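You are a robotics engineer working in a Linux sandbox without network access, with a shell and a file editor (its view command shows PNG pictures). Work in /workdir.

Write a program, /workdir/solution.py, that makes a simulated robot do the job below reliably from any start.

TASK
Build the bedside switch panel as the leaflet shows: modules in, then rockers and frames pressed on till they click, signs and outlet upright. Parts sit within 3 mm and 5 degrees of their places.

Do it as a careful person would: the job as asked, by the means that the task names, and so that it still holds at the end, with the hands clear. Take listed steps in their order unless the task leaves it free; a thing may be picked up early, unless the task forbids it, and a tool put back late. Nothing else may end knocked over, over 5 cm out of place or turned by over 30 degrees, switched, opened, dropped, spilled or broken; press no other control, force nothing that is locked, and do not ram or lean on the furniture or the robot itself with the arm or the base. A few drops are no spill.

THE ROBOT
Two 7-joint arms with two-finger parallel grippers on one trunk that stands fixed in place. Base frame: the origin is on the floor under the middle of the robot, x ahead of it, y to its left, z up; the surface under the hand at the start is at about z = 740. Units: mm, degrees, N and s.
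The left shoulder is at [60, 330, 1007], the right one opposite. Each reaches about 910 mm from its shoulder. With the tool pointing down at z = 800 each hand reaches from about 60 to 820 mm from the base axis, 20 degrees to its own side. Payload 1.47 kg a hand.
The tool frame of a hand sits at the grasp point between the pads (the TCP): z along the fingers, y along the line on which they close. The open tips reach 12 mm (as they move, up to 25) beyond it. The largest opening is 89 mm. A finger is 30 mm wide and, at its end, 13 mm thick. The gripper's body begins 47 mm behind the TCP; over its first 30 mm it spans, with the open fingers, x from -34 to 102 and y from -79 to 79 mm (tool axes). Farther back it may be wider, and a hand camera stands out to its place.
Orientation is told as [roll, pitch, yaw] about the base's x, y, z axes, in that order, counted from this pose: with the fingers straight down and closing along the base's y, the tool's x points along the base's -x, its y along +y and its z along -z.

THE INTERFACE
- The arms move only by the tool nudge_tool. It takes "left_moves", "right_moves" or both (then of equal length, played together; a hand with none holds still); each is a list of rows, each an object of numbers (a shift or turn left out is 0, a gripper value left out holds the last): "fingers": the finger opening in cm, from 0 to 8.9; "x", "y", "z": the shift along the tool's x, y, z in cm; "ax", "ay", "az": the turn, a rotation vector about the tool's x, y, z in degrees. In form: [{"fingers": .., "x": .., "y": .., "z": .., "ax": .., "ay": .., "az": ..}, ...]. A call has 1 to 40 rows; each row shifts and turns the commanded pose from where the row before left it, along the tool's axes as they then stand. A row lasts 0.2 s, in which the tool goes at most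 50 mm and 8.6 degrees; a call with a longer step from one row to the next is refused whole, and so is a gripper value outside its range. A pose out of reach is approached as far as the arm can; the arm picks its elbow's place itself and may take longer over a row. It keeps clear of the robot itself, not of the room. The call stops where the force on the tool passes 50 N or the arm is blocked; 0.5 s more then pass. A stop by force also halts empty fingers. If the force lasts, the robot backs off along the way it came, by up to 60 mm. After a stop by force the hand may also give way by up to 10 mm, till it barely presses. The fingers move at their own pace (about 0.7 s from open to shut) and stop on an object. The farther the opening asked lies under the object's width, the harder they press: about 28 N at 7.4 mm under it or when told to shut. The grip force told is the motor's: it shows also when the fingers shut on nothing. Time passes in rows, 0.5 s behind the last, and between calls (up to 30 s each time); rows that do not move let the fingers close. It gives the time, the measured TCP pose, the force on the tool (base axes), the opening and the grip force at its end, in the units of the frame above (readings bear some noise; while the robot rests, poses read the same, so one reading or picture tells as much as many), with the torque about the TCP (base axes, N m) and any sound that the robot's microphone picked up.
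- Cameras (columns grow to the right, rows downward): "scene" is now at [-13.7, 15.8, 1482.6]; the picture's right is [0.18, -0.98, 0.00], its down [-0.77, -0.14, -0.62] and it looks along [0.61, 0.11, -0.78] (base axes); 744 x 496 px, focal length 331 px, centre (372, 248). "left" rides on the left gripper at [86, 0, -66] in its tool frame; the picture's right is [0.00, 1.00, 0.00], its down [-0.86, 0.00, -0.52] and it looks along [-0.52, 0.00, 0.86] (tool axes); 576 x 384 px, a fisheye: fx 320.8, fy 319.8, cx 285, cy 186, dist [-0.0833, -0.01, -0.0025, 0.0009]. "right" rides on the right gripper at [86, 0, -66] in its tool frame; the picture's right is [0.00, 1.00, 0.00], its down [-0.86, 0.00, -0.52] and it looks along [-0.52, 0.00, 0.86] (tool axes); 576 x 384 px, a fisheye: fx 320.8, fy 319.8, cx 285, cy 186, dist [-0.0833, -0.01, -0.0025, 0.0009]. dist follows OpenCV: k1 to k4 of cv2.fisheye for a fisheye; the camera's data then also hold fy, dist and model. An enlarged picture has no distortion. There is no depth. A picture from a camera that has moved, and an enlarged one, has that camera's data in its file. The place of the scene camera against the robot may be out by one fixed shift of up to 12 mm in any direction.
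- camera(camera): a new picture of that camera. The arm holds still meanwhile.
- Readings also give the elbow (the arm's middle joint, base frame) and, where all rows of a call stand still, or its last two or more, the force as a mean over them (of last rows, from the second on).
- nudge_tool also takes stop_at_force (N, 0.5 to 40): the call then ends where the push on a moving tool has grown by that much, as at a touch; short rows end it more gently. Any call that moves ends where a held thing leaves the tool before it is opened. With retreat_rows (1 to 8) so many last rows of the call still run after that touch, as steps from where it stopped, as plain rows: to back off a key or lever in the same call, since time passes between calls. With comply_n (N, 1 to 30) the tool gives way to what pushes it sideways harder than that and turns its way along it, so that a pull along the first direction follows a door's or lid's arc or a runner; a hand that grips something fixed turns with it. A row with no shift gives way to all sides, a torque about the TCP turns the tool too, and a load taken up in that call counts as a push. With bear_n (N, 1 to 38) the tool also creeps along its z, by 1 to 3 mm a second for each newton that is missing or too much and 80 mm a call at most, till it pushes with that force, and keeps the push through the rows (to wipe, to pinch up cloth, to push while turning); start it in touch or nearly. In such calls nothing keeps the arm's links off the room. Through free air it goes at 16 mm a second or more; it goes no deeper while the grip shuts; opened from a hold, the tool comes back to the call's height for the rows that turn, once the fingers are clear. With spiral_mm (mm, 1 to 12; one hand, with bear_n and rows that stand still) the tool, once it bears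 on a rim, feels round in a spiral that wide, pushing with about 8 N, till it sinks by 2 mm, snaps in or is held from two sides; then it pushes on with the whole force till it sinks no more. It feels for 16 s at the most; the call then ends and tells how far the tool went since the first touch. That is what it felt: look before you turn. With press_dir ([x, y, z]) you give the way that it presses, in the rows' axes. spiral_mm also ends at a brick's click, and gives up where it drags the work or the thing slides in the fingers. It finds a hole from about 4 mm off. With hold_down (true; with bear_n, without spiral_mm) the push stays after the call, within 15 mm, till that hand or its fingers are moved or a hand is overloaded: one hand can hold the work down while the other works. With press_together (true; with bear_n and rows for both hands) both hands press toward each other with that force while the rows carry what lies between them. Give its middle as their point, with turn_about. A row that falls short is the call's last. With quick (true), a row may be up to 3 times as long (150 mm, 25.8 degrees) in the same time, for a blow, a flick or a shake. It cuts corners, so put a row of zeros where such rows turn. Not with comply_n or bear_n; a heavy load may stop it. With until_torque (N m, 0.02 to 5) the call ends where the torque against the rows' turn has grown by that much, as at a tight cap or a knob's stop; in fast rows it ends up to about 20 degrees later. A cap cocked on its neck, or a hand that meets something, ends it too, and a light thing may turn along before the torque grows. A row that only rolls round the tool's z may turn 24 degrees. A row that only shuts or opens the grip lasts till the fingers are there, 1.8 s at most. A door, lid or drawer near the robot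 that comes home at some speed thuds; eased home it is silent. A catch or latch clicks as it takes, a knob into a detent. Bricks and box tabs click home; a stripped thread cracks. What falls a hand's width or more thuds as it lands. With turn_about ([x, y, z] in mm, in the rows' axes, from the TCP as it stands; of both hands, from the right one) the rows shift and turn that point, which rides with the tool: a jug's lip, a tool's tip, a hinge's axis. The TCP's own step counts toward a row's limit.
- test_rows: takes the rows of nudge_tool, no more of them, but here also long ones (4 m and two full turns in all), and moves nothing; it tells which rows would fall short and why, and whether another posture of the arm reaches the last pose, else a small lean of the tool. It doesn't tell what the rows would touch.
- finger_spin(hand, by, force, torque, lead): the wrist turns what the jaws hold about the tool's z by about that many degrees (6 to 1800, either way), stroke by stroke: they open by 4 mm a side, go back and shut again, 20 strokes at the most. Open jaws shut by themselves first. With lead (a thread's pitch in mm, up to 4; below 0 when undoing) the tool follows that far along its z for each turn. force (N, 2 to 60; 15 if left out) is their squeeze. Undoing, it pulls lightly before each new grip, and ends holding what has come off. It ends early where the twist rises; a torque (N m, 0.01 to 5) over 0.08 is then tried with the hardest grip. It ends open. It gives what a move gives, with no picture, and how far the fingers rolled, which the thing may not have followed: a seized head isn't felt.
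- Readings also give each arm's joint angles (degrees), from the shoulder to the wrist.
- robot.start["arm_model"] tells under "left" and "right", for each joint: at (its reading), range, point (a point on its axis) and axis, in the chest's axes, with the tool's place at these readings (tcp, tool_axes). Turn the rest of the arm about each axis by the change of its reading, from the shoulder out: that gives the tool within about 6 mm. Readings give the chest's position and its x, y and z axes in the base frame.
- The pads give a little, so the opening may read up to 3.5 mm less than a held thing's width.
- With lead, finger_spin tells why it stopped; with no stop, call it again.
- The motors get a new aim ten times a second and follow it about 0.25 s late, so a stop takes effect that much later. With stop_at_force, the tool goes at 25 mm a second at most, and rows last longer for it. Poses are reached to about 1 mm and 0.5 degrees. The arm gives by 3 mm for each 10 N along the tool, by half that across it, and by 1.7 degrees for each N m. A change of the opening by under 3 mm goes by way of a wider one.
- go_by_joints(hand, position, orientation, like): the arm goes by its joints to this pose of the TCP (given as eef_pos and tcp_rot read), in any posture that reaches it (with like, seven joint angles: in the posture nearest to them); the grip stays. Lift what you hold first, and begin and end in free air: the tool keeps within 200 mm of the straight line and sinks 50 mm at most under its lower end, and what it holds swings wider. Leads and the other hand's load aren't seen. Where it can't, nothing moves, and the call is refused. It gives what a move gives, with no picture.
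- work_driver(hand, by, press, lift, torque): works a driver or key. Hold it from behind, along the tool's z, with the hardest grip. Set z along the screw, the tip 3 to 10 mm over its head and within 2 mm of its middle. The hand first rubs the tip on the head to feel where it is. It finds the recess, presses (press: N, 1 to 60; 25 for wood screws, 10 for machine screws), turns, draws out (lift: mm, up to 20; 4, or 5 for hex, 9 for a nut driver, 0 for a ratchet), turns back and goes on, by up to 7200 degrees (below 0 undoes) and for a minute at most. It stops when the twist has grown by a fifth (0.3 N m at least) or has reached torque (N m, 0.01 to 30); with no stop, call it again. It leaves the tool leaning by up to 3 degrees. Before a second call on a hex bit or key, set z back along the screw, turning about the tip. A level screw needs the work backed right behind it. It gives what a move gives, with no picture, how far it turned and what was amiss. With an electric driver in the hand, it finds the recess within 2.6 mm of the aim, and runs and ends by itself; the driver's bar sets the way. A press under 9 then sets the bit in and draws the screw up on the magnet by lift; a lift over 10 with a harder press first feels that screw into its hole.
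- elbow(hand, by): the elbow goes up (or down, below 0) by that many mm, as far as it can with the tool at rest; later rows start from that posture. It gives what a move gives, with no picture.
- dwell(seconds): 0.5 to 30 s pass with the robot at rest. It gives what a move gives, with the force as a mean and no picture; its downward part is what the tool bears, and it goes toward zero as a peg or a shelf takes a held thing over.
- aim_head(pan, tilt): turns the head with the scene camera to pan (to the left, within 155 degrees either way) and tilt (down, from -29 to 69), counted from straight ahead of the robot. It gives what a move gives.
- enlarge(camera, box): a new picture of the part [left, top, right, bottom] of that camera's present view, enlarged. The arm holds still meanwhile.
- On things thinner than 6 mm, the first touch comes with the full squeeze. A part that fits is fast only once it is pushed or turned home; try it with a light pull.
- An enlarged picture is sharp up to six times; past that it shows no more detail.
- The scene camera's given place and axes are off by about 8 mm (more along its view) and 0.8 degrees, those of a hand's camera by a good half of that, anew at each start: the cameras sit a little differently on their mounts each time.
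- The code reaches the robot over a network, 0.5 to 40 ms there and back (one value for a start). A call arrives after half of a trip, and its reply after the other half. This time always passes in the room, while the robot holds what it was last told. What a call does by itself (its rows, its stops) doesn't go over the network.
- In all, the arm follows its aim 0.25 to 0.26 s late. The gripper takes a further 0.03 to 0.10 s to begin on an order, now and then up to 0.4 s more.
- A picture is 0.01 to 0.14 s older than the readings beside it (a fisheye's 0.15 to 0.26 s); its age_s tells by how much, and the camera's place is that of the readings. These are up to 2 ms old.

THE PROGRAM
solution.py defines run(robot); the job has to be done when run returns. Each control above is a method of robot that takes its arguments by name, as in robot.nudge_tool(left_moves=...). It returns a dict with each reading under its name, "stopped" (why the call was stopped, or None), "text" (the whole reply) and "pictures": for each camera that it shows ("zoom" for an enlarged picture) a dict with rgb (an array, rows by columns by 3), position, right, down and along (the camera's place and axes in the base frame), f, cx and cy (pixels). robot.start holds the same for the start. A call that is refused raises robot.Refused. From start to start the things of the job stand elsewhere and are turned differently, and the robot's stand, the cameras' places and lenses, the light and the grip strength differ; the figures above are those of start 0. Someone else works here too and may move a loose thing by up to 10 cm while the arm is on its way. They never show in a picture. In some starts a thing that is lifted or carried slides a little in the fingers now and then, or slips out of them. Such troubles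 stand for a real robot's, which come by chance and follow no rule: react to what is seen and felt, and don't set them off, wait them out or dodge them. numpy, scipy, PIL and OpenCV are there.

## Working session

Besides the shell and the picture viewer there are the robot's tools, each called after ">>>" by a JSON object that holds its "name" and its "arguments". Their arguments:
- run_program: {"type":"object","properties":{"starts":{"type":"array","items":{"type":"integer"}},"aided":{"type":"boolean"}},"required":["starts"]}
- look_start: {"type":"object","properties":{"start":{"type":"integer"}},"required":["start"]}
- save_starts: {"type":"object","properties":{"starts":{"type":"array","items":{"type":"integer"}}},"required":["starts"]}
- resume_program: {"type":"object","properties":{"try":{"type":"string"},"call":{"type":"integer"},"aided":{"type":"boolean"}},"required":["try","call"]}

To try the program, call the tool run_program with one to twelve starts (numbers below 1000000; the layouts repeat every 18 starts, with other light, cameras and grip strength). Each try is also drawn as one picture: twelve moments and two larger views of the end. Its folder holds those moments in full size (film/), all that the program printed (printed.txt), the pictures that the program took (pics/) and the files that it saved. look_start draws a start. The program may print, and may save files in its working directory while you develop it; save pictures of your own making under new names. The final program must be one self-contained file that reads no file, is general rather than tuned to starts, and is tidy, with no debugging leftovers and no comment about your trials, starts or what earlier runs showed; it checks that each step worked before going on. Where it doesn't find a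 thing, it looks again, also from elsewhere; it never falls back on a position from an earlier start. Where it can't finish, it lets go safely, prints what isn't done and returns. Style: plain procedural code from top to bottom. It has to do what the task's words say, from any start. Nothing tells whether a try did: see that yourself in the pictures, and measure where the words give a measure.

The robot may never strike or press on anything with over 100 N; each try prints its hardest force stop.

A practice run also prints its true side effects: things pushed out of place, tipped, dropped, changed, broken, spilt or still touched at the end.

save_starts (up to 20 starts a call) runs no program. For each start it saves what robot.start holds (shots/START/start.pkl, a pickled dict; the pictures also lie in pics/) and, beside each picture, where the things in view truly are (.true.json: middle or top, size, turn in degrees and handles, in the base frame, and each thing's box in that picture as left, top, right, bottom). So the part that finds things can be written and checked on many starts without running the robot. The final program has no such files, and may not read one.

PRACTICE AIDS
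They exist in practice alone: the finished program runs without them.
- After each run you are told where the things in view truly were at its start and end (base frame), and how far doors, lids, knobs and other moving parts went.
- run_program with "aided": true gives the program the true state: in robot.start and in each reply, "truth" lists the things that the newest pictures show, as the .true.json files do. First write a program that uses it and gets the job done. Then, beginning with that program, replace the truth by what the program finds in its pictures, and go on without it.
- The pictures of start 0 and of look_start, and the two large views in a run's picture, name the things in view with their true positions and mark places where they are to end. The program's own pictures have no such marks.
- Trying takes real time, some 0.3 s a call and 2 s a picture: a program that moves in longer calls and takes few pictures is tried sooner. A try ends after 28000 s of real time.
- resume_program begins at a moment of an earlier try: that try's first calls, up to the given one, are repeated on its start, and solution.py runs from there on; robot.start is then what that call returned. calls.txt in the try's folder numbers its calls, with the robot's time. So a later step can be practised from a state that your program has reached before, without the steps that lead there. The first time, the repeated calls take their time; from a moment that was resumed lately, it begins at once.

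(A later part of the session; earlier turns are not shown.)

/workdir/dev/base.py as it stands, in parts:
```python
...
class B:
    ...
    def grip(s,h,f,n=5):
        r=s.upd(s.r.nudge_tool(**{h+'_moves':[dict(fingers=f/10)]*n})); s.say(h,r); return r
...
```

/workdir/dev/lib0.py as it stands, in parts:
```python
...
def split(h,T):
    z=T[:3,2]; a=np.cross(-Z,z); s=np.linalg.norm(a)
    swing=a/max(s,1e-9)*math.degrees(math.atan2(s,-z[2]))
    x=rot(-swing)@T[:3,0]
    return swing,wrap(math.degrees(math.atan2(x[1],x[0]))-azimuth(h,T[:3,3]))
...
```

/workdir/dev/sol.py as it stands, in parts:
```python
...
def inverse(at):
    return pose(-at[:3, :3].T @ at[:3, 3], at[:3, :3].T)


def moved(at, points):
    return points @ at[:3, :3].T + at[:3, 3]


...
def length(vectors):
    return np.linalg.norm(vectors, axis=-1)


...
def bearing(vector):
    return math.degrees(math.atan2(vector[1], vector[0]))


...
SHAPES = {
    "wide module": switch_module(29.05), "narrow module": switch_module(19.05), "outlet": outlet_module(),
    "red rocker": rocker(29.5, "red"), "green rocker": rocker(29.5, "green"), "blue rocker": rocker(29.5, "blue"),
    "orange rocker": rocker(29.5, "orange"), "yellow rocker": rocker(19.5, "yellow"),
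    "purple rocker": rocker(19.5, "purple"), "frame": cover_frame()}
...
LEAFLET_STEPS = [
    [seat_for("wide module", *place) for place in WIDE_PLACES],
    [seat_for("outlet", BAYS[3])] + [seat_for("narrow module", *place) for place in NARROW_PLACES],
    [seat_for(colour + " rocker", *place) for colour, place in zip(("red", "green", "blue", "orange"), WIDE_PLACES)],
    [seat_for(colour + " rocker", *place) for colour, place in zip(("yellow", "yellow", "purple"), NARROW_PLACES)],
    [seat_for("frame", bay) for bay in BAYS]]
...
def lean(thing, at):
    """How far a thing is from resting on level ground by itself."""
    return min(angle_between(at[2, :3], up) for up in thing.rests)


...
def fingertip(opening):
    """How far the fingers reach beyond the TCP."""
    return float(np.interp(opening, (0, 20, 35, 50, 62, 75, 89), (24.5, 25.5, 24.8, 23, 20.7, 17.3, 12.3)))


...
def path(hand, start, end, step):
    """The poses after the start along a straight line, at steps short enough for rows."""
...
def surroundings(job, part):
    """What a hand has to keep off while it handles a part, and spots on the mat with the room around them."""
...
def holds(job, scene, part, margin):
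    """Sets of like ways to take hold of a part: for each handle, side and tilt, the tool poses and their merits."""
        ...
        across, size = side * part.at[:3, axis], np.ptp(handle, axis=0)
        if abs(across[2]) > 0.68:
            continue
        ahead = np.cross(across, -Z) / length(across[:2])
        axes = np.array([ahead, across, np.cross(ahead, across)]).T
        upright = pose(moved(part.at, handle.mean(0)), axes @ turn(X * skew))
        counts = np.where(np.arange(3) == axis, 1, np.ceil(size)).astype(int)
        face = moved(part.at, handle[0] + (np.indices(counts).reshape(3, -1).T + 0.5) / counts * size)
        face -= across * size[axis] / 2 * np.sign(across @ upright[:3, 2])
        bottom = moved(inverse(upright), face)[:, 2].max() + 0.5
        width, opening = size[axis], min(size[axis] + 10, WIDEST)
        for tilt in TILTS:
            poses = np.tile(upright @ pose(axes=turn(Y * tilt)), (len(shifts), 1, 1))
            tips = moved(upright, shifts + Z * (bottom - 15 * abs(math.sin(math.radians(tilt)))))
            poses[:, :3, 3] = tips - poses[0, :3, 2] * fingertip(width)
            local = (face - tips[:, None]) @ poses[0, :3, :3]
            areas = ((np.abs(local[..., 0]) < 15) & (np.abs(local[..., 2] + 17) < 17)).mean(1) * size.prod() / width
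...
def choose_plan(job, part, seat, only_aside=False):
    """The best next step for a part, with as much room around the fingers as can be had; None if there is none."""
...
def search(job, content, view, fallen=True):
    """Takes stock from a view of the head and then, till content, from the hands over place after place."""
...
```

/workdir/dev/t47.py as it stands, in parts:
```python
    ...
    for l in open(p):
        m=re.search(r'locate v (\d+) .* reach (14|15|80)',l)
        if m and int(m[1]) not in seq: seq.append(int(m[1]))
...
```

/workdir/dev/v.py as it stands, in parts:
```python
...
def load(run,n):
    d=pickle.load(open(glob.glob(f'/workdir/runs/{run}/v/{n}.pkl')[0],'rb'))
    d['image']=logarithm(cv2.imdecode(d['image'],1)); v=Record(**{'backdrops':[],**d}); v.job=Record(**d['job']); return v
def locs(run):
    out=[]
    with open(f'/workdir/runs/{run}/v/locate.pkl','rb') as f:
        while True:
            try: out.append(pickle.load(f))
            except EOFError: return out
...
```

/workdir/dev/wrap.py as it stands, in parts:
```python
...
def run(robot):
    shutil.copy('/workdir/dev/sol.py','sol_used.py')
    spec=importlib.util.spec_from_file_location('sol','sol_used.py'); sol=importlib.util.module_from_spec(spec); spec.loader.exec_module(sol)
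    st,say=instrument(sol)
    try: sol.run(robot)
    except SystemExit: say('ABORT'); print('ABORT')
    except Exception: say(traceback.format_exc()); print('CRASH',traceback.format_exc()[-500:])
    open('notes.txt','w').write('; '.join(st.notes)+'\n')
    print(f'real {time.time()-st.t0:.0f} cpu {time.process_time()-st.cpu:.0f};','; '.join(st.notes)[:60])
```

```bash
cd /workdir; sed -n 1,150p runs/036_start4013/log.txt | cut -c1-170 | grep -v "plan wide module"
```

```text
   9.3 c13 head view 1
  19.1 c19 NOTE refused left [371.6 218.5 871.7] y-20 u[ 54 -19 -82]
  68.7 c53   locate v 9 frame 1 reach 20 -> frame [431.3 488.1 750.3] y91 u[  0   1 100] q0.49 a0.85 0.5s
  68.7 c53   locate v 9 frame 1 reach 20 -> frame [536.  488.8 750.5] y96 u[  0   1 100] q0.45 a0.86 0.5s
  68.7 c53   locate v 9 frame 1 reach 20 -> frame [ 440.1 -141.4  750.1] y167 u[  0   0 100] q0.56 a0.94 0.4s
  68.7 c53   locate v 9 frame 1 reach 20 -> frame [ 553.2 -186.9  750.2] y-2 u[  0   0 100] q0.53 a0.93 0.5s
  68.7 c53   locate v 9 outlet 1 reach 20 -> outlet [547.5 -93.8 750.3] y-91 u[  0   1 100] q0.67 a0.93 0.4s
  68.7 c53   locate v 9 red rocker 1 reach 20 -> red rocker [ 650.7 -115.   750.5] y88 u[  1   2 100] q0.69 a0.90 0.6s
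  68.7 c53   locate v 9 orange rocker 1 reach 20 -> orange rocker [532.1 251.4 750.8] y118 u[  2   2 100] q0.84 a1.00 0.5s
  68.7 c53   locate v 9 yellow rocker 1 reach 20 -> yellow rocker [576.  166.4 750.4] y-53 u[  1   1 100] q0.60 a0.84 0.4s
  68.7 c53   locate v 9 yellow rocker 1 reach 20 -> yellow rocker [ 677.4 -204.8  746. ] y2 u[56 -1 83] q0.54 a0.89 0.5s
  68.7 c53   locate v 9 green rocker 1 reach 20 -> green rocker [610.3 288.8 750.4] y-70 u[  1   0 100] q0.69 a0.99 0.4s
  68.7 c53   locate v 9 blue rocker 1 reach 20 -> blue rocker [627.7 -71.4 750.4] y-91 u[  0   2 100] q0.66 a0.98 0.6s
  68.7 c53   locate v 9 purple rocker 1 reach 20 -> purple rocker [660.9   9.1 750.3] y-80 u[  1   1 100] q0.62 a0.81 0.7s
  68.7 c53   locate v 9 wide module 2 reach 20 -> wide module [531.6 328.4 750.2] y83 u[  0   1 100] q0.50 a0.92 0.6s
  68.7 c53   locate v 9 wide module 2 reach 20 -> wide module [ 599.7 -248.8  752.6] y-94 u[ -1 -93  36] q0.21 a0.53 1.0s
  68.7 c53   locate v 9 wide module 2 reach 20 -> narrow module [691.8 344.9 740.6] y10 u[ -3   2 100] q0.56 a0.88 0.8s
  68.7 c53   locate v 9 wide module 2 reach 20 -> narrow module [656.1 506.2 750.1] y131 u[ -1   0 100] q0.61 a0.88 0.9s
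  68.7 c53   locate v 9 wide module 2 reach 20 -> wide module [ 594.7 -266.9  744.8] y90 u[ 2 33 94] q0.21 a0.49 1.0s
  68.7 c53   locate v 9 wide module 2 reach 20 -> wide module [ 545.6 -265.7  744.5] y90 u[-3 29 96] q0.20 a0.50 1.1s
  68.7 c53   locate v 9 wide module 2 reach 20 -> wide module [578.1  77.7 750.6] y5 u[ -1  -2 100] q0.52 a0.93 0.6s
  68.7 c53   locate v 9 wide module 2 reach 20 -> wide module [ 626.3 -267.2  744.5] y90 u[ 1 33 94] q0.21 a0.50 0.9s
  68.7 c53   locate v 9 wide module 2 reach 20 -> wide module [ 567.2 -266.9  744.6] y90 u[-1 33 94] q0.23 a0.51 1.0s
  68.7 c53 stock 16 missing ['wide module', 'wide module', 'narrow module'] 15s
  68.7 c53 NOTE stock v 9 missing ['wide module', 'wide module', 'narrow module']
  90.4 c58   locate v 10 wide module 2 reach 20 -> wide module [ 465.6 -249.2  750.4] y148 u[  0   1 100] q0.56 a0.73 5.3s
  90.4 c58   locate v 10 wide module 2 reach 20 -> narrow module [ 330.3 -226.1  769.7] y-179 u[-14  98 -16] q0.00 a0.55 4.9s
  90.4 c58   locate v 10 wide module 2 reach 20 -> wide module [ 608.8 -267.6  744.6] y91 u[-17  -8  98] q-0.07 a0.54 5.9s
  90.4 c58   locate v 10 wide module 2 reach 20 -> narrow module [ 605.  -262.6  778.9] y86 u[ 66   1 -75] q-0.09 a0.37 5.2s
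  90.4 c58   locate v 10 wide module 2 reach 20 -> narrow module [ 751.2 -238.9  740. ] y0 u[  0   0 100] q0.00 a0.00 3.9s
  90.4 c58   locate v 10 wide module 2 reach 20 -> narrow module [ 529.9 -264.1  774.6] y-91 u[ -8  19 -98] q-0.08 a0.41 5.0s
  90.4 c58 stock 17 missing ['wide module', 'narrow module'] 31s
  90.4 c58 NOTE stock v 10 missing ['wide module', 'narrow module']
 128.8 c65   locate v 11 wide module 2 reach 20 -> wide module [379.2 499.9 762.5] y9 u[ 73 -10  68] q0.20 a0.54 5.1s
 128.8 c65   locate v 11 wide module 2 reach 20 -> narrow module [376.8 329.3 798.3] y178 u[12 91 39] q0.08 a0.53 6.2s
 128.8 c65   locate v 11 wide module 2 reach 20 -> wide module [318.  624.2 775.2] y-177 u[-14  94 -30] q0.17 a0.33 4.1s
 128.8 c65   locate v 11 wide module 2 reach 20 -> narrow module [396.1 499.6 786.7] y7 u[ -7 -33 -94] q0.36 a0.43 4.3s
 128.8 c65   locate v 11 wide module 2 reach 20 -> narrow module [595.  313.4 779.3] y-70 u[ 21 -58 -79] q0.24 a0.44 4.2s
 128.8 c65 stock 17 missing ['wide module', 'narrow module'] 25s
 128.8 c65 NOTE stock v 11 missing ['wide module', 'narrow module']
 157.0 c69   locate v 12 wide module 2 reach 20 -> narrow module [614.5 317.5 787.9] y-73 u[-30 -45 -84] q0.25 a0.48 3.9s
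 157.0 c69   locate v 12 wide module 2 reach 20 -> narrow module [610.1 515.6 784.2] y-91 u[ -8  29 -96] q0.03 a0.48 5.1s
 157.0 c69   locate v 12 wide module 2 reach 20 -> narrow module [398.8 314.  762.8] y-133 u[-17  97  19] q0.00 a0.50 6.0s
 157.0 c69   locate v 12 wide module 2 reach 20 -> narrow module [525.6 351.8 777. ] y81 u[ 98 -19  -5] q0.42 a0.84 4.4s
 157.0 c69   locate v 12 wide module 2 reach 20 -> narrow module [583.2 490.  783.8] y-173 u[-33   3 -94] q0.29 a0.28 5.3s
 157.0 c69   locate v 12 wide module 2 reach 20 -> narrow module [655.2 467.8 784.2] y-180 u[  -5    0 -100] q-0.11 a0.46 5.2s
 157.0 c69 stock 18 missing ['wide module'] 31s
 157.0 c69 NOTE stock v 12 missing ['wide module']
 189.9 c72   locate v 13 wide module 2 reach 20 -> wide module [682.9  61.2 746.7] y66 u[27  2 96] q0.41 a0.80 5.0s
 189.9 c72 stock 19 missing [] 6s
 189.9 c72 NOTE stock v 13 missing []
 189.9 c72 bearings True [430. 140. 778.] y-90 u[  0   0 100] mat [  0.5  82.1 -28. ] r[-0. -0.  0.] {'left': '[-2.  -2.6  1.5] r[ 0.3  0.1 -0.1]', 'right': '[ 3.7 -2.3 -
 189.9 c72 NOTE PHANTOM yellow rocker [-346.  247.    0.]
 189.9 c72 NOTE PHANTOM wide module [ -29. -178.    0.]
 189.9 c72 NOTE PHANTOM yellow rocker [-307. -144.    0.]
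 189.9 c72 == FILL wide module -148.7
 203.2 c76   locate v 14 orange rocker 1 reach 10 -> orange rocker [532.  251.8 750. ] y118 u[  0   0 100] q0.82 a0.94 1.0s
 203.2 c76   locate v 14 green rocker 1 reach 10 -> green rocker [610.1 289.8 750.1] y-70 u[  0   0 100] q0.73 a0.96 0.9s
 203.2 c76   locate v 14 narrow module 1 reach 10 -> narrow module [534.  367.1 758.7] y-83 u[-11 -99  11] q0.39 a0.59 1.6s
 203.2 c76   locate v 14 wide module 2 reach 14 -> wide module [531.3 328.7 750.1] y84 u[  0   0 100] q0.83 a0.94 1.5s
 203.2 c76  examine True wide module [531.3 328.7 750.1] y84 u[  0   0 100] moved [-0.2  0.3 -0.1]
 213.9 c79    lower left 0.6 xy [ 0.2 -0.4]
 216.9 c82  take False off [-0.2 -0.1 41. ] op 58.1
 216.9 c82 NOTE take failed wide module
 223.1 c87   locate v 15 narrow module 1 reach 10 -> narrow module [528.9 367.7 758.6] y-104 u[ -9 -99  12] q0.33 a0.51 1.5s
 223.1 c87   locate v 15 wide module 2 reach 14 -> wide module [528.1 330.4 750.1] y81 u[  0   0 100] q0.77 a0.91 1.9s
 223.1 c87  examine True wide module [528.1 330.4 750.1] y81 u[  0   0 100] moved [-3.3  1.7  0. ]
 232.3 c90    lower left -1.5 xy [-0.7  0.5]
 235.2 c93  take False off [ 0.5 -0.  40.3] op 58.2
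 235.2 c93 NOTE take failed wide module
 241.6 c98   locate v 16 narrow module 1 reach 10 -> narrow module [526.4 369.5 759.5] y-105 u[ 10 -91  41] q0.17 a0.30 1.4s
 241.6 c98   locate v 16 wide module 2 reach 14 -> wide module [523.3 332.4 750.6] y80 u[  1  -1 100] q0.64 a0.92 2.3s
 241.6 c98  examine True wide module [523.3 332.4 750.6] y80 u[  1  -1 100] moved [-4.8  2.   0.5]
 250.7 c101    lower left -0.2 xy [0.8 0.2]
 253.7 c104  take False off [ 0.6  0.2 40.9] op 58.1
 253.7 c104 NOTE take failed wide module
 260.2 c109   locate v 17 narrow module 1 reach 10 -> narrow module [530.2 370.  760.1] y-149 u[-19 -98   9] q0.36 a0.64 1.6s
 260.2 c109   locate v 17 wide module 2 reach 14 -> wide module [520.7 332.5 750.1] y79 u[  0   0 100] q0.72 a0.93 2.9s
 260.2 c109  examine True wide module [520.7 332.5 750.1] y79 u[  0   0 100] moved [-2.6  0.1 -0.5]
 270.3 c112    lower left -0.3 xy [-1.   0.8]
 273.2 c115  take False off [-2.  -0.2 41.3] op 58.0
 273.2 c115 NOTE take failed wide module
 279.0 c120   locate v 18 narrow module 1 reach 10 -> narrow module [529.9 370.2 758.9] y-73 u[-18 -98   9] q0.27 a0.55 1.4s
 279.0 c120   locate v 18 wide module 2 reach 14 -> wide module [516.7 333.4 750.1] y79 u[  0   0 100] q0.70 a0.95 2.7s
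 279.0 c120  examine True wide module [516.7 333.4 750.1] y79 u[  0   0 100] moved [-3.9  0.9  0. ]
 290.1 c124   locate v 19 narrow module 1 reach 10 -> narrow module [528.9 369.4 758.9] y-118 u[-19 -97  14] q0.16 a0.43 1.5s
 290.1 c124   locate v 19 wide module 2 reach 14 -> wide module [516.8 334.1 750.1] y78 u[  0   0 100] q0.63 a0.88 3.6s
 290.1 c124  examine True wide module [516.8 334.1 750.1] y78 u[  0   0 100] moved [ 0.   0.7 -0. ]
 300.7 c127    lower left 0.1 xy [-0.5 -0.2]
 303.7 c130  take False off [-0.4 -0.1 41. ] op 38.7
 303.7 c130 NOTE take failed wide module
 309.0 c134   locate v 20 narrow module 1 reach 10 -> narrow module [559.3 360.8 758.6] y-171 u[-91 -30  27] q0.14 a0.43 1.4s
 309.0 c134   locate v 20 wide module 2 reach 14 -> wide module [516.6 330.4 750.1] y81 u[  0   0 100] q0.61 a0.88 3.5s
 309.0 c134  examine True wide module [516.6 330.4 750.1] y81 u[  0   0 100] moved [-0.1 -3.7 -0. ]
 319.3 c137   locate v 21 narrow module 1 reach 10 -> narrow module [537.9 374.6 760.6] y-162 u[  -7 -100    4] q0.04 a0.19 1.6s
 319.3 c137   locate v 21 wide module 2 reach 14 -> wide module [517.  330.3 750.2] y83 u[  0   0 100] q0.68 a0.93 2.8s
 319.3 c137  examine True wide module [517.  330.3 750.2] y83 u[  0   0 100] moved [ 0.4 -0.1  0.1]
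 329.3 c140    lower left 0.5 xy [ 1.  -0.2]
 332.2 c143  take False off [ 1.5 -0.1 40.6] op 58.4
 332.2 c143 NOTE take failed wide module
 337.3 c148   locate v 22 narrow module 1 reach 10 -> narrow module [534.1 376.2 759.2] y-135 u[  -8 -100    6] q0.02 a0.20 1.3s
 337.3 c148   locate v 22 wide module 2 reach 14 -> wide module [516.  330.7 750.2] y83 u[  0   0 100] q0.70 a0.94 2.0s
 337.3 c148  examine True wide module [516.  330.7 750.2] y83 u[  0   0 100] moved [-1.   0.4 -0. ]
 346.1 c151    lower left -0.6 xy [-0.1  0.3]
 349.0 c154  take False off [-0.6  0.8 38.4] op 58.4
 349.0 c154 NOTE take failed wide module
 356.6 c159   locate v 23 narrow module 1 reach 10 -> narrow module [529.8 369.7 758.3] y-90 u[   3 -100    5] q0.05 a0.31 1.6s
 356.6 c159   locate v 23 wide module 2 reach 14 -> wide module [514.2 330.6 750.1] y82 u[  0   0 100] q0.56 a0.88 3.7s
 356.6 c159  examine True wide module [514.2 330.6 750.1] y82 u[  0   0 100] moved [-1.9 -0.  -0.1]
 367.4 c162    lower left -0.1 xy [-0.4 -1.2]
 370.6 c165  take False off [-0.2  0.3 39.3] op 38.8
 370.6 c165 NOTE take failed wide module
 378.5 c170   locate v 24 narrow module 1 reach 10 -> narrow module [563.5 337.6 758.7] y-175 u[-99   7  15] q0.11 a0.21 1.5s
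 378.5 c170   locate v 24 wide module 2 reach 14 -> wide module [514.  325.9 750.2] y83 u[  0   0 100] q0.74 a0.93 2.9s
 378.5 c170  examine True wide module [514.  325.9 750.2] y83 u[  0   0 100] moved [-0.2 -4.8  0.1]
 388.6 c173    lower left -0.5 xy [-1.4 -0.9]
 391.6 c176  take False off [ 0.6  0.4 39. ] op 58.3
 391.6 c176 NOTE take failed wide module
 398.3 c181   locate v 25 narrow module 1 reach 10 -> narrow module [533.  362.4 758.5] y-103 u[-13 -99  11] q0.15 a0.33 1.6s
 398.3 c181   locate v 25 wide module 2 reach 14 -> wide module [511.4 326.6 750.2] y82 u[  0   0 100] q0.74 a0.89 3.5s
 398.3 c181  examine True wide module [511.4 326.6 750.2] y82 u[  0   0 100] moved [-2.6  0.7 -0. ]
 409.0 c184    lower left -0.2 xy [-0.8  0.2]
 412.2 c187  take False off [-0.9 -0.5 40.5] op 58.5
 412.2 c187 NOTE take failed wide module
 412.2 c187 == END wide module False real 1013 cpu 223
 412.2 c187 == FILL wide module -59.7
 418.5 c193   locate v 26 wide module 2 reach 14 -> wide module [578.1  77.8 750.1] y5 u[  0   0 100] q0.70 a0.90 2.1s
```

```bash
cd /workdir; cat dev/v.py; cd dev; python3 v.py 036_start4013 14 15 19 24; grep -n "" ../runs/036_start4013/calls.txt | sed -n 78,84p | cut -c1-400
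```

```text
"""show stored views: v.py run n n n"""
from tools import *
def load(run,n):
    d=pickle.load(open(glob.glob(f'/workdir/runs/{run}/v/{n}.pkl')[0],'rb'))
    d['image']=logarithm(cv2.imdecode(d['image'],1)); v=Record(**{'backdrops':[],**d}); v.job=Record(**d['job']); return v
def locs(run):
    out=[]
    with open(f'/workdir/runs/{run}/v/locate.pkl','rb') as f:
        while True:
            try: out.append(pickle.load(f))
            except EOFError: return out
if __name__=='__main__':
    ims=[]
    for a in sys.argv[1:]:
        if not a.isdigit(): run=a; L=locs(run); continue
        v=load(run,a); im=rgb(v).copy()
        for l in L:
            if l[0]==int(a) and hasattr(l[-1],'at'): draw(im,v,SHAPES[l[-1].kind],l[-1].at,(255,0,255) if l[-1].quality>.4 else (0,255,255),r=.9)
        k=440/im.shape[0]; im=cv2.resize(im,None,fx=k,fy=k,interpolation=cv2.INTER_AREA)
        cv2.putText(im,f'{a} {v.by}',(3,14),0,.5,(255,255,0),1); ims.append(im)
    save('v.png',grid(ims,min(3,len(ims))))
78:78 212.2 s go_by_joints
79:79 213.9 s nudge_tool
80:80 214.8 s nudge_tool
81:81 215.8 s nudge_tool
82:82 216.9 s nudge_tool
83:83 220.1 s nudge_tool
84:84 221.2 s nudge_tool
```

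View /workdir/pics/v.png

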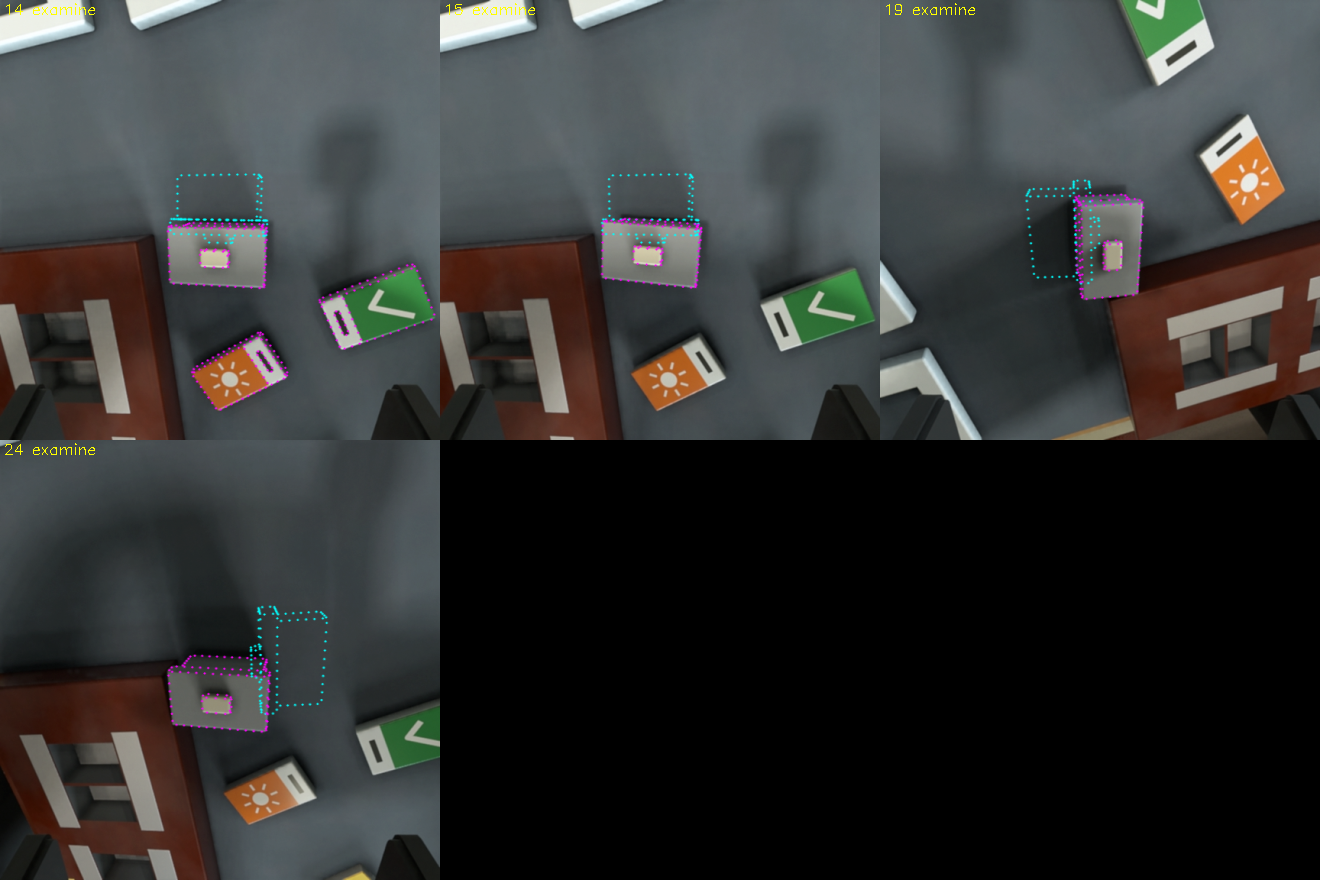

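```bash
cd /workdir; ls shots | head -50 | tr '\n' ' '; python3 - <<'EOF'
import json,glob
for s in glob.glob('/workdir/shots/*'):
    n=int(s.split('/')[-1])
    if n%18==17:
        for f in glob.glob(s+'/**/*scene*.true.json',recursive=True):
            d=json.load(open(f)); d=d if isinstance(d,list) else d.get('things',d)
            for t in d:
                if 'module' in json.dumps(t): print(n,json.dumps(t)[:230])
        break
EOF
grep "plan wide module" runs/036_start4013/log.txt | head -24 | cut -c1-170
```

```text
0 1 10 1000 11 12 13 14 15 16 17 18 2 3 32 4 5 54321 6 7 8 9 17 {"name": "wide switch module", "centre": [688.0, 61.0, 762.0], "size": [30.0, 49.0, 34.0], "yaw": 65.0, "tilt": 16, "foot_top_z": [738.0, 786.0], "box": [399, 195, 416, 212]}
17 {"name": "wide switch module", "centre": [467.0, -248.0, 767.0], "size": [30.0, 49.0, 34.0], "yaw": -32.0, "tilt": 0, "foot_top_z": [750.0, 784.0], "box": [507, 271, 533, 294]}
17 {"name": "wide switch module", "centre": [531.0, 329.0, 767.0], "size": [30.0, 49.0, 34.0], "yaw": -96.0, "tilt": 0, "foot_top_z": [750.0, 784.0], "box": [295, 218, 312, 239]}
17 {"name": "wide switch module", "centre": [578.0, 78.0, 767.0], "size": [30.0, 49.0, 34.0], "yaw": 5.0, "tilt": 0, "foot_top_z": [750.0, 784.0], "box": [387, 222, 405, 237]}
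17 {"name": "narrow switch module", "centre": [691.0, 346.0, 757.0], "size": [19.0, 49.0, 34.0], "yaw": -169.0, "tilt": 0, "foot_top_z": [740.0, 774.0], "box": [307, 186, 323, 197]}
17 {"name": "narrow switch module", "centre": [661.0, 160.0, 767.0], "size": [19.0, 49.0, 34.0], "yaw": 152.0, "tilt": 0, "foot_top_z": [750.0, 784.0], "box": [364, 196, 381, 212]}
17 {"name": "narrow switch module", "centre": [655.0, 508.0, 767.0], "size": [19.0, 49.0, 34.0], "yaw": 131.0, "tilt": 0, "foot_top_z": [750.0, 784.0], "box": [254, 181, 267, 198]}
17 {"name": "outlet module", "centre": [548.0, -93.0, 768.0], "size": [60.0, 50.0, 36.0], "yaw": -90.0, "tilt": 0, "foot_top_z": [750.0, 786.0], "box": [445, 234, 471, 259]}
 189.9 c72  plan wide module left w48/58  roll83 tilt14 -> roll-0 tilt15 [595.3 195.3 750. ] y-14 u[  0   0 100] 2.6s
 203.2 c76  plan wide module left w48/58  roll84 tilt14 -> roll-0 tilt14 [595.3 195.3 750. ] y-14 u[  0   0 100] 2.3s
 216.9 c82  plan wide module left w48/58  roll84 tilt14 -> roll-0 tilt14 [595.3 195.3 750. ] y-14 u[  0   0 100] 2.5s
 223.1 c87  plan wide module left w48/58  roll83 tilt0 -> roll-0 tilt-0 [595.3 195.3 750. ] y-14 u[  0   0 100] 2.3s
 235.2 c93  plan wide module left w48/58  roll83 tilt0 -> roll-0 tilt-0 [595.3 195.3 750. ] y-14 u[  0   0 100] 2.5s
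 241.6 c98  plan wide module left w48/58  roll82 tilt0 -> roll-0 tilt-1 [595.3 195.3 750. ] y-14 u[  0   0 100] 2.1s
 253.7 c104  plan wide module left w48/58  roll80 tilt14 -> roll-0 tilt13 [595.3 195.3 750. ] y-14 u[  0   0 100] 2.6s
 260.2 c109  plan wide module left w48/58  roll81 tilt0 -> roll-0 tilt0 [595.3 195.3 750. ] y-14 u[  0   0 100] 2.2s
 273.2 c115  plan wide module left w48/58  roll79 tilt14 -> roll-0 tilt14 [595.3 195.3 750. ] y-14 u[  0   0 100] 1.9s
 279.0 c120  plan wide module left w29/39  roll-12 tilt0 -> roll0 tilt0 [597.1 202.9 750. ] y76 u[  0   0 100] 2.1s
 290.1 c124  plan wide module left w29/39  roll-13 tilt0 -> roll0 tilt0 [597.1 202.9 750. ] y76 u[  0   0 100] 2.4s
 303.7 c130  plan wide module left w29/39  roll-13 tilt0 -> roll0 tilt0 [597.1 202.9 750. ] y76 u[  0   0 100] 2.3s
 309.0 c134  plan wide module left w48/58  roll-97 tilt0 -> roll0 tilt0 [597.2 203.  750. ] y166 u[  0   0 100] 2.3s
 319.3 c137  plan wide module left w48/58  roll-95 tilt0 -> roll0 tilt-0 [597.2 203.  750. ] y166 u[  0   0 100] 2.3s
 332.2 c143  plan wide module left w48/58  roll-95 tilt0 -> roll0 tilt-0 [597.2 203.  750. ] y166 u[  0   0 100] 1.5s
 337.3 c148  plan wide module left w48/58  roll-95 tilt0 -> roll0 tilt-0 [597.2 203.  750. ] y166 u[  0   0 100] 2.2s
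 349.0 c154  plan wide module left w29/39  roll-8 tilt0 -> roll0 tilt0 [597.1 202.9 750. ] y76 u[  0   0 100] 2.6s
 356.6 c159  plan wide module left w29/39  roll-9 tilt0 -> roll0 tilt0 [597.1 202.9 750. ] y76 u[  0   0 100] 2.2s
 370.6 c165  plan wide module left w48/58  roll84 tilt0 -> roll-0 tilt-0 [595.3 195.3 750. ] y-14 u[  0   0 100] 2.3s
 378.5 c170  plan wide module left w48/58  roll85 tilt0 -> roll-0 tilt-0 [595.3 195.3 750. ] y-14 u[  0   0 100] 2.5s
 391.6 c176  plan wide module left w48/58  roll83 tilt14 -> roll-0 tilt14 [595.3 195.3 750. ] y-14 u[  0   0 100] 2.6s
 398.3 c181  plan wide module left w48/58  roll84 tilt0 -> roll-0 tilt-0 [595.3 195.3 750. ] y-14 u[  0   0 100] 2.3s
 412.2 c187  plan wide module left w48/60  roll31 tilt1 -> roll109 tilt0 SEAT 0.2s
 418.5 c193  plan wide module left w48/60  roll31 tilt-0 -> roll109 tilt0 SEAT 0.3s
```

```bash
cd /workdir; cat > dev/t57.py <<'EOF'
import sys,pickle,numpy as np,time
sys.path.insert(0,'/workdir/dev'); import sol as S
np.set_printoptions(suppress=True,precision=1,linewidth=200)
run,kind=sys.argv[1],sys.argv[2]; near=np.array(eval(sys.argv[3]))
def show(at): return 'None' if at is None else f"{at[:3,3].round(1)} y{S.bearing(at[:3,0]):.0f} u{(at[:3,2]*100).round().astype(int)}"
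for n in sys.argv[4:]:
    d=pickle.load(open(f'/workdir/runs/{run}/v/{n}.pkl','rb')); job=S.Record(**d['job'])
    part=min([p for p in job.loose if p.kind==kind],key=lambda p:S.length(p.at[:2,3]-near))
    seat=[s for st in S.LEAFLET_STEPS for s in st if s.kind==kind][0]
    print(n,show(part.at),[(p.kind,show(p.at),p.sure) for p in job.loose if p is not part and S.length((p.at-part.at)[:3,3])<60])
    p=S.choose_plan(job,part,seat)
    g=S.inverse(part.at)@p.grip
    print('   w',p.width,'tips in part',S.moved(g,np.array([0,0,S.fingertip(p.width)])),'axes',g[:3,:3].round(2).T.tolist(),p.slim,p.merit)
EOF
python3 dev/t57.py 036_start4013 "wide module" "(525,330)" 14 15 16 19 20 24
```

```text
14 [531.6 328.4 750.2] y83 u[  0   1 100] [('narrow module', '[525.6 351.8 777. ] y81 u[ 98 -19  -5]', False)]
   w 48.5 tips in part [-4.  -0.4 27.6] axes [[0.97, -0.05, 0.25], [0.0, -0.98, -0.21], [0.25, 0.2, -0.95]] False 16.669954843015
15 [531.3 328.7 750.1] y84 u[  0   0 100] [('narrow module', '[525.6 351.8 777. ] y81 u[ 98 -19  -5]', False)]
   w 48.5 tips in part [-4.  -0.4 27.8] axes [[0.97, -0.05, 0.24], [-0.0, -0.98, -0.21], [0.24, 0.2, -0.95]] False 16.658518392037138
16 [528.1 330.4 750.1] y81 u[  0   0 100] [('narrow module', '[525.6 351.8 777. ] y81 u[ 98 -19  -5]', False)]
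   w 48.5 tips in part [-14.   -0.5  28.3] axes [[1.0, -0.0, -0.0], [-0.0, -0.98, -0.21], [-0.0, 0.21, -0.98]] False 16.354945942525063
19 [516.7 333.4 750.1] y79 u[  0   0 100] [('narrow module', '[525.6 351.8 777. ] y81 u[ 98 -19  -5]', False)]
   w 29.05 tips in part [ 0.5 14.  28.1] axes [[0.0, -1.0, 0.0], [-0.98, 0.0, 0.21], [-0.21, -0.0, -0.98]] False 15.879742315673521
20 [516.8 334.1 750.1] y78 u[  0   0 100] [('narrow module', '[525.6 351.8 777. ] y81 u[ 98 -19  -5]', False)]
   w 29.05 tips in part [ 0.5 14.  28.1] axes [[-0.0, -1.0, 0.0], [-0.98, 0.0, 0.21], [-0.21, -0.0, -0.98]] False 15.876796400212886
24 [514.2 330.6 750.1] y82 u[  0   0 100] [('narrow module', '[525.6 351.8 777. ] y81 u[ 98 -19  -5]', False)]
   w 48.5 tips in part [-14.   -0.5  28.3] axes [[1.0, -0.0, -0.0], [-0.0, -0.98, -0.21], [-0.0, 0.21, -0.98]] False 16.211504515834214
```

```bash
cd /workdir; grep -rl "np.sign(across @ upright" --include=*.py . | head -30; ls dev; grep -h -B3 -A3 "skew" runs/02[0-4]_*/sol_used.py | grep -i "face" | sort | uniq -c
```

```text
./src/07_plan.py
./dev/sol.py
./dev/sol_before_tidy.py
./dev/final_034.py
./dev/sol_024.py
./dev/src_034/07_plan.py
./runs/022_start4/sol_used.py
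./runs/032_start119/sol_used.py
./runs/036_start4000/sol_used.py
./runs/030_start64/sol_used.py
./runs/036_start4007/sol_used.py
./runs/018_start3/sol_used.py
./runs/020_start11/sol_used.py
./runs/021_start14/sol_used.py
./runs/034_start2206/solution.py
./runs/032_start118/sol_used.py
./runs/033_start125/sol_used.py
./runs/022_start5/sol_used.py
./runs/035_start54031/solution.py
./runs/036_start4008/sol_used.py
./runs/035_start3000/solution.py
./runs/036_start4013/sol_used.py
./runs/034_start2016/solution.py
./runs/034_start2149/solution.py
./runs/033_start124/sol_used.py
./runs/035_start3076/solution.py
./runs/036_start4001/sol_used.py
./runs/032_start116/sol_used.py
./runs/036_start4010/sol_used.py
./runs/033_start134/sol_used.py
__pycache__
base.py
build.sh
cal0.py
crops.py
dims.py
drop.txt
ed.py
ends.py
exp.py
final.sh
final_034.py
fk.py
leaf.py
lib0.py
mont.py
mos.py
notes.py
p.sh
phantoms.txt
press.py
r2.py
rect.py
sol.py
sol_024.py
sol_before_tidy.py
solution_wrap.py
src_034
t1.py
t10.py
t11.py
t12.py
t13.py
t14.py
t15.py
t16.py
t17.py
t18.py
t19.py
t2.py
t20.py
t21.py
t22.py
t23.py
t24.py
t25.py
t26.py
t27.py
t28.py
t29.py
t3.py
t30.py
t31.py
t32.py
t33.py
t34.py
t35.py
t36.py
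t37.py
t38.py
t39.py
t4.py
t40.py
t41.py
t42.py
t43.py
t44.py
t45.py
t46.py
t47.py
t48.py
t49.py
t5.py
t50.py
t51.py
t52.py
t53.py
t54.py
t55.py
t56.py
t57.py
t6.py
t7.py
t8.py
t9.py
tools.py
v.py
wrap.py
     18         face += across * size[axis] / 2 * np.sign(across @ upright[:3, 2]) * -1
     18         face = moved(part.at, handle[0] + (np.indices(counts).reshape(3, -1).T + 0.5) / counts * size)
```

```bash
cd /workdir; nproc; free -g | head -2; ls -d runs/*/v | wc -l; ls -d runs/*/v | cut -d_ -f1 | uniq -c | tr '\n' ' '; cat dev/tools.py | head -30; cat dev/ed.py
```

```text
2
               total        used        free      shared  buff/cache   available
Mem:               3           0           3           0           0           3
70
      2 runs/015       2 runs/019       4 runs/020       6 runs/021       4 runs/022       4 runs/023       6 runs/025       4 runs/030       2 runs/031      12 runs/032      12 runs/033      12 runs/036 import sys,glob,pickle,json,time
sys.path.insert(0,'/workdir/dev')
from sol import *
np.set_printoptions(suppress=True,precision=2,linewidth=170)
def scene(s):
    out,_=pickle.load(open(glob.glob(f'/workdir/runs/01[123]_start{s}/scene.pkl')[0],'rb'))
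    tiles=out[1:]
    return stitched(view_of(out[0]),[view_of(t) for t in tiles])
def rgb(view,gain=0): return np.nan_to_num(np.exp(view.image+gain)-20).clip(0,255).astype(np.uint8)
def draw(im,view,thing,at,col=(255,0,255),k=1,r=1):
    ok=in_sight(view,thing,at,thing.points)
    for u in project(view,moved(at,thing.points[ok])): cv2.circle(im,tuple(np.round(((u+.5)*k-.5)*16).astype(int).clip(-1e6,1e6).astype(int).tolist()),int(r*16),col,-1,cv2.LINE_AA,4)
def save(name,im): cv2.imwrite('/workdir/pics/'+name,np.ascontiguousarray(im[...,::-1]))
def grid(ims,cols):
    h=max(i.shape[0] for i in ims);w=max(i.shape[1] for i in ims); W=np.zeros((h*((len(ims)+cols-1)//cols),w*cols,3),np.uint8)
    for k,i in enumerate(ims): W[k//cols*h:k//cols*h+i.shape[0],k%cols*w:k%cols*w+i.shape[1]]=i
    return W
def truth(s):
    out=[]
    for c in ('scene','left','right'):
        for t in json.load(open(f'/workdir/shots/{s%18}/pics/000_{c}.true.json'))['things']:
            if not any(o['name']==t['name'] and o['centre']==t['centre'] for o in out): out.append(t)
    return out
def show(at): return f"{np.round(at[:3,3],1)} yaw {bearing(at[:3,0]):.1f} up {np.round(at[:3,2],2)}"
def aligned(s):
    v=scene(s); P,_=rough_panel(v)
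    Q=fit(PANEL,P,[v],(8,6,4,3),(10,10,12,1,1,4)); Q=fit(PANEL,Q,[v],(2,1.5,1),(10,10,12,1,1,4))
    K=pose([Q[0,3],Q[1,3],PANEL_TOP],turn(Z*-90)); v.eye=K@inverse(Q)@v.eye
    return v,K
def lines_shape(lines,counts,blocks=()):
def edit(p,*pairs):
    p='/workdir/'+p; s=open(p).read()
    for a,b in zip(pairs[::2],pairs[1::2]):
        if isinstance(a,tuple):
            i=s.index(a[0]); j=s.index(a[1],i) if a[1] else len(s); s=s[:i]+b+s[j:]
        else:
            assert s.count(a)==1,(p,a,s.count(a)); s=s.replace(a,b)
    open(p,'w').write(s)
```

```bash
cd /workdir; cat > dev/t58.py <<'EOF'
"""states in which the chosen grip is skewed: old sign against new"""
from tools import *
import sol as S, re, types
from v import load, locs
src=open('/workdir/dev/sol.py').read()
N=types.ModuleType('n'); exec(src.replace("face -= across * size[axis]","face += across * size[axis]"),N.__dict__)
def skew(p,part): 
    a=np.abs(p.grip[:3,1]@part.at[:3,:3]).max(); return np.degrees(np.arccos(min(a,1)))
for run in sys.argv[1:]:
  for r in sorted(glob.glob(f'/workdir/runs/{run}_*/v')):
    name=r.split('/')[-2]; log=open(r[:-1]+'log.txt').read().split('\n')
    for i,l in enumerate(log):
        m=re.search(r'examine True (\w+(?: \w+)?) \[([^]]*)\]',l)
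        if not m or 'SEAT' in log[i+1] and 'plan' in log[i+1]: continue
        vs=[int(x) for k in log[:i] for x in re.findall(r'locate v (\d+)',k)]
        if not vs: continue
        n=vs[-1]; kind=m[1]; p=np.array(m[2].split(),float)
        try:
            d=pickle.load(open(f'{r}/{n}.pkl','rb')); job=Record(**d['job'])
            fits=[x[-1] for x in locs(name) if x[0]==n and hasattr(x[-1],'at') and length(x[-1].at[:3,3]-p)<.3]
            if not fits: continue
            part=min([q for q in job.loose if SHAPES[q.kind].family==SHAPES[kind].family],key=lambda q:length(q.at[:3,3]-p))
            part.at,part.kind=fits[0].at,kind
            seat=[s for st in LEAFLET_STEPS for s in st if s.kind==kind][0]
            job.done=[s for s in job.done]
            scene=S.surroundings(job,part)
            if any(True for _ in S.holds(job,scene,part,2.5)) and lean(SHAPES[kind],part.at)<4 and part.at[2,2]>.9: continue
            a=S.choose_plan(job,part,seat)
            if a is not None and skew(a,part)<5: continue
            b=N.choose_plan(job,part,seat)
            take=next((k for k in log[i+1:i+12] if ' take ' in k or 'examine' in k),'')
            f=lambda q:'None' if q is None else f'w{q.width:.0f} skew{skew(q,part):.0f} m{q.merit:.1f}'
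            print(name,n,kind,show(part.at),'| old',f(a),'| new',f(b),'|',take[12:28],flush=True)
        except Exception as e: print(name,n,'err',repr(e)[:80])
EOF
cd dev; (timeout 550 python3 t58.py 025 030 031 032 > /tmp/a.txt 2>&1 &) ; timeout 550 python3 t58.py 033 036 > /tmp/b.txt 2>&1; sleep 5; cat /tmp/a.txt /tmp/b.txt | cut -c1-200
```

```text
030_start56 35 narrow module [432.5  65.1 761.1] yaw 161.0 up [-0.91  0.42 -0.05] | old w48 skew12 m2.7 | new w48 skew0 m4.3 | 
030_start56 36 narrow module [428.6  67.  758.4] yaw 160.9 up [-0.91  0.42  0.06] | old w48 skew12 m1.9 | new None |  take False off 
030_start56 37 narrow module [430.3  63.7 759.1] yaw 132.5 up [-0.92  0.39  0.04] | old w48 skew12 m3.3 | new w48 skew0 m-9.1 |  take False off 
030_start56 38 narrow module [429.8  60.  759.5] yaw -156.7 up [-0.92  0.39  0.05] | old w48 skew12 m-2.1 | new None |  examine True na
030_start56 39 narrow module [430.8  59.1 758.4] yaw 151.3 up [-0.92  0.38  0.06] | old w48 skew12 m-1.2 | new w48 skew0 m4.9 |  take False off 
030_start56 40 narrow module [429.8  54.8 758.4] yaw 151.9 up [-0.93  0.37  0.06] | old w48 skew12 m-8.8 | new w48 skew0 m4.9 |  examine True na
030_start56 41 narrow module [429.3  55.5 758.8] yaw 142.6 up [-0.93  0.36  0.04] | old w48 skew12 m3.2 | new w48 skew0 m-9.1 |  take False off 
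030_start56 42 narrow module [429.1  54.4 759.2] yaw 129.0 up [-0.94  0.35  0.04] | old w48 skew12 m3.4 | new w48 skew0 m-9.1 |  take False off 
030_start56 43 narrow module [428.7  52.3 759.7] yaw -148.7 up [-0.93  0.35  0.04] | old w48 skew12 m-2.2 | new w48 skew0 m-9.3 |  examine True na
030_start56 44 narrow module [429.5  51.7 758.4] yaw 153.3 up [-0.93  0.35  0.06] | old w48 skew12 m-8.8 | new w48 skew0 m4.9 |  take True off [
030_start64 89 red rocker [ 398.  -119.4  778.7] yaw -174.4 up [-0.    0.99  0.14] | old w30 skew12 m4.8 | new w30 skew12 m4.3 |  examine True re
030_start64 138 red rocker [312.7 -86.2 768.6] yaw 89.5 up [ 1.   -0.03  0.02] | old w30 skew12 m15.0 | new None |  examine True re
036_start4010 26 wide module [ 303.4 -365.2  778.7] yaw 90.6 up [ 0.62  0.03 -0.78] | old w29 skew12 m5.4 | new w29 skew12 m3.8 | 
036_start4010 87 yellow rocker [ 598.5 -302.6  747.7] yaw 165.5 up [0.29 0.15 0.95] | old w20 skew12 m13.5 | new None |  examine True ye
036_start4010 90 yellow rocker [ 596.7 -318.   754.6] yaw -14.1 up [-0.18  0.24 -0.95] | old w20 skew12 m-7.5 | new None |  take False off 
036_start4013 14 wide module [531.3 328.7 750.1] yaw 83.7 up [ 0. -0.  1.] | old w48 skew12 m16.7 | new w48 skew12 m15.0 | take False off [
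036_start4013 15 wide module [528.1 330.4 750.1] yaw 80.9 up [ 0. -0.  1.] | old w48 skew12 m16.3 | new w48 skew12 m1.8 | take False off [
036_start4013 16 wide module [523.3 332.4 750.6] yaw 80.0 up [ 0.01 -0.01  1.  ] | old w48 skew12 m16.0 | new w48 skew12 m1.7 |  take False off 
036_start4013 17 wide module [520.7 332.5 750.1] yaw 79.1 up [0. 0. 1.] | old w48 skew12 m16.1 | new w48 skew0 m15.3 |  take False off 
036_start4013 18 wide module [516.7 333.4 750.1] yaw 79.2 up [ 0. -0.  1.] | old w29 skew12 m15.5 | new w29 skew12 m0.3 |  examine True wi
036_start4013 19 wide module [516.8 334.1 750.1] yaw 78.2 up [ 0. -0.  1.] | old w29 skew12 m15.9 | new w29 skew12 m-0.4 |  take False off 
036_start4013 20 wide module [516.6 330.4 750.1] yaw 81.2 up [ 0. -0.  1.] | old w48 skew12 m16.0 | new w29 skew12 m0.6 |  examine True wi
036_start4013 21 wide module [517.  330.3 750.2] yaw 82.9 up [0. 0. 1.] | old w48 skew12 m16.2 | new w29 skew0 m1.7 |  take False off 
036_start4013 22 wide module [516.  330.7 750.2] yaw 83.3 up [0. 0. 1.] | old w48 skew12 m16.0 | new w29 skew0 m14.7 |  take False off 
036_start4013 23 wide module [514.2 330.6 750.1] yaw 82.0 up [ 0. -0.  1.] | old w29 skew12 m16.1 | new w29 skew0 m15.0 |  take False off 
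036_start4013 24 wide module [514.  325.9 750.2] yaw 83.2 up [ 0. -0.  1.] | old w48 skew12 m16.7 | new w29 skew0 m14.7 |  take False off 
036_start4013 25 wide module [511.4 326.6 750.2] yaw 82.5 up [ 0. -0.  1.] | old w48 skew12 m16.7 | new w29 skew0 m14.8 |  take False off 
036_start4016 67 red rocker [ 433.2 -143.8  749.9] yaw -80.7 up [0. 0. 1.] | old None | new None |  examine True bl
036_start4016 69 red rocker [ 433.6 -144.8  750. ] yaw -80.8 up [0. 0. 1.] | old w50 skew12 m12.4 | new None |  examine True re
036_start4016 70 red rocker [ 433.8 -144.6  750. ] yaw -80.9 up [0. 0. 1.] | old w50 skew12 m12.7 | new None |  take False off 
036_start4016 71 red rocker [ 431.4 -144.9  750. ] yaw -80.9 up [0. 0. 1.] | old None | new None |  examine True pu
036_start4016 73 red rocker [ 431.3 -145.   750.1] yaw -80.8 up [0. 0. 1.] | old None | new None |  examine True pu
036_start4016 75 red rocker [ 431.1 -145.   750. ] yaw -80.8 up [0. 0. 1.] | old None | new None |  examine True pu
036_start4016 77 red rocker [ 431.1 -145.   750. ] yaw -80.8 up [0. 0. 1.] | old None | new None |  examine True pu
036_start4016 79 red rocker [ 431.2 -145.2  750. ] yaw -80.8 up [0. 0. 1.] | old None | new None |  examine True pu
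036_start4016 81 red rocker [ 431.  -145.3  750. ] yaw -80.8 up [0. 0. 1.] | old None | new None |  examine True pu
036_start4016 83 red rocker [ 431.2 -145.   750.1] yaw -80.8 up [0. 0. 1.] | old None | new None |  examine True pu
036_start4016 93 red rocker [ 431.4 -145.3  750. ] yaw -80.8 up [0. 0. 1.] | old None | new None |  examine True pu
036_start4016 95 red rocker [ 431.2 -145.2  750. ] yaw -80.8 up [0. 0. 1.] | old None | new None |  examine True pu
036_start4016 97 red rocker [ 431.3 -145.1  750.1] yaw -80.8 up [0. 0. 1.] | old None | new None |  examine True pu
036_start4016 99 red rocker [ 431.2 -145.   750. ] yaw -80.8 up [0. 0. 1.] | old None | new None |  examine True pu
036_start4016 101 red rocker [ 430.9 -145.2  750.1] yaw -80.8 up [0. 0. 1.] | old None | new None |  examine True pu
036_start4016 103 red rocker [ 431.  -145.1  750. ] yaw -80.8 up [0. 0. 1.] | old None | new None |  examine True pu
036_start4016 105 red rocker [ 431.1 -145.2  750. ] yaw -80.8 up [0. 0. 1.] | old None | new None |  examine True pu
036_start4016 107 red rocker [ 430.9 -145.2  750.1] yaw -80.8 up [0. 0. 1.] | old None | new None |  examine True pu
036_start4016 109 red rocker [ 431.2 -145.1  750. ] yaw -80.8 up [0. 0. 1.] | old None | new None |  examine True pu
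036_start4016 111 red rocker [ 431.2 -145.2  750. ] yaw -80.8 up [0. 0. 1.] | old None | new None |  examine True pu
```

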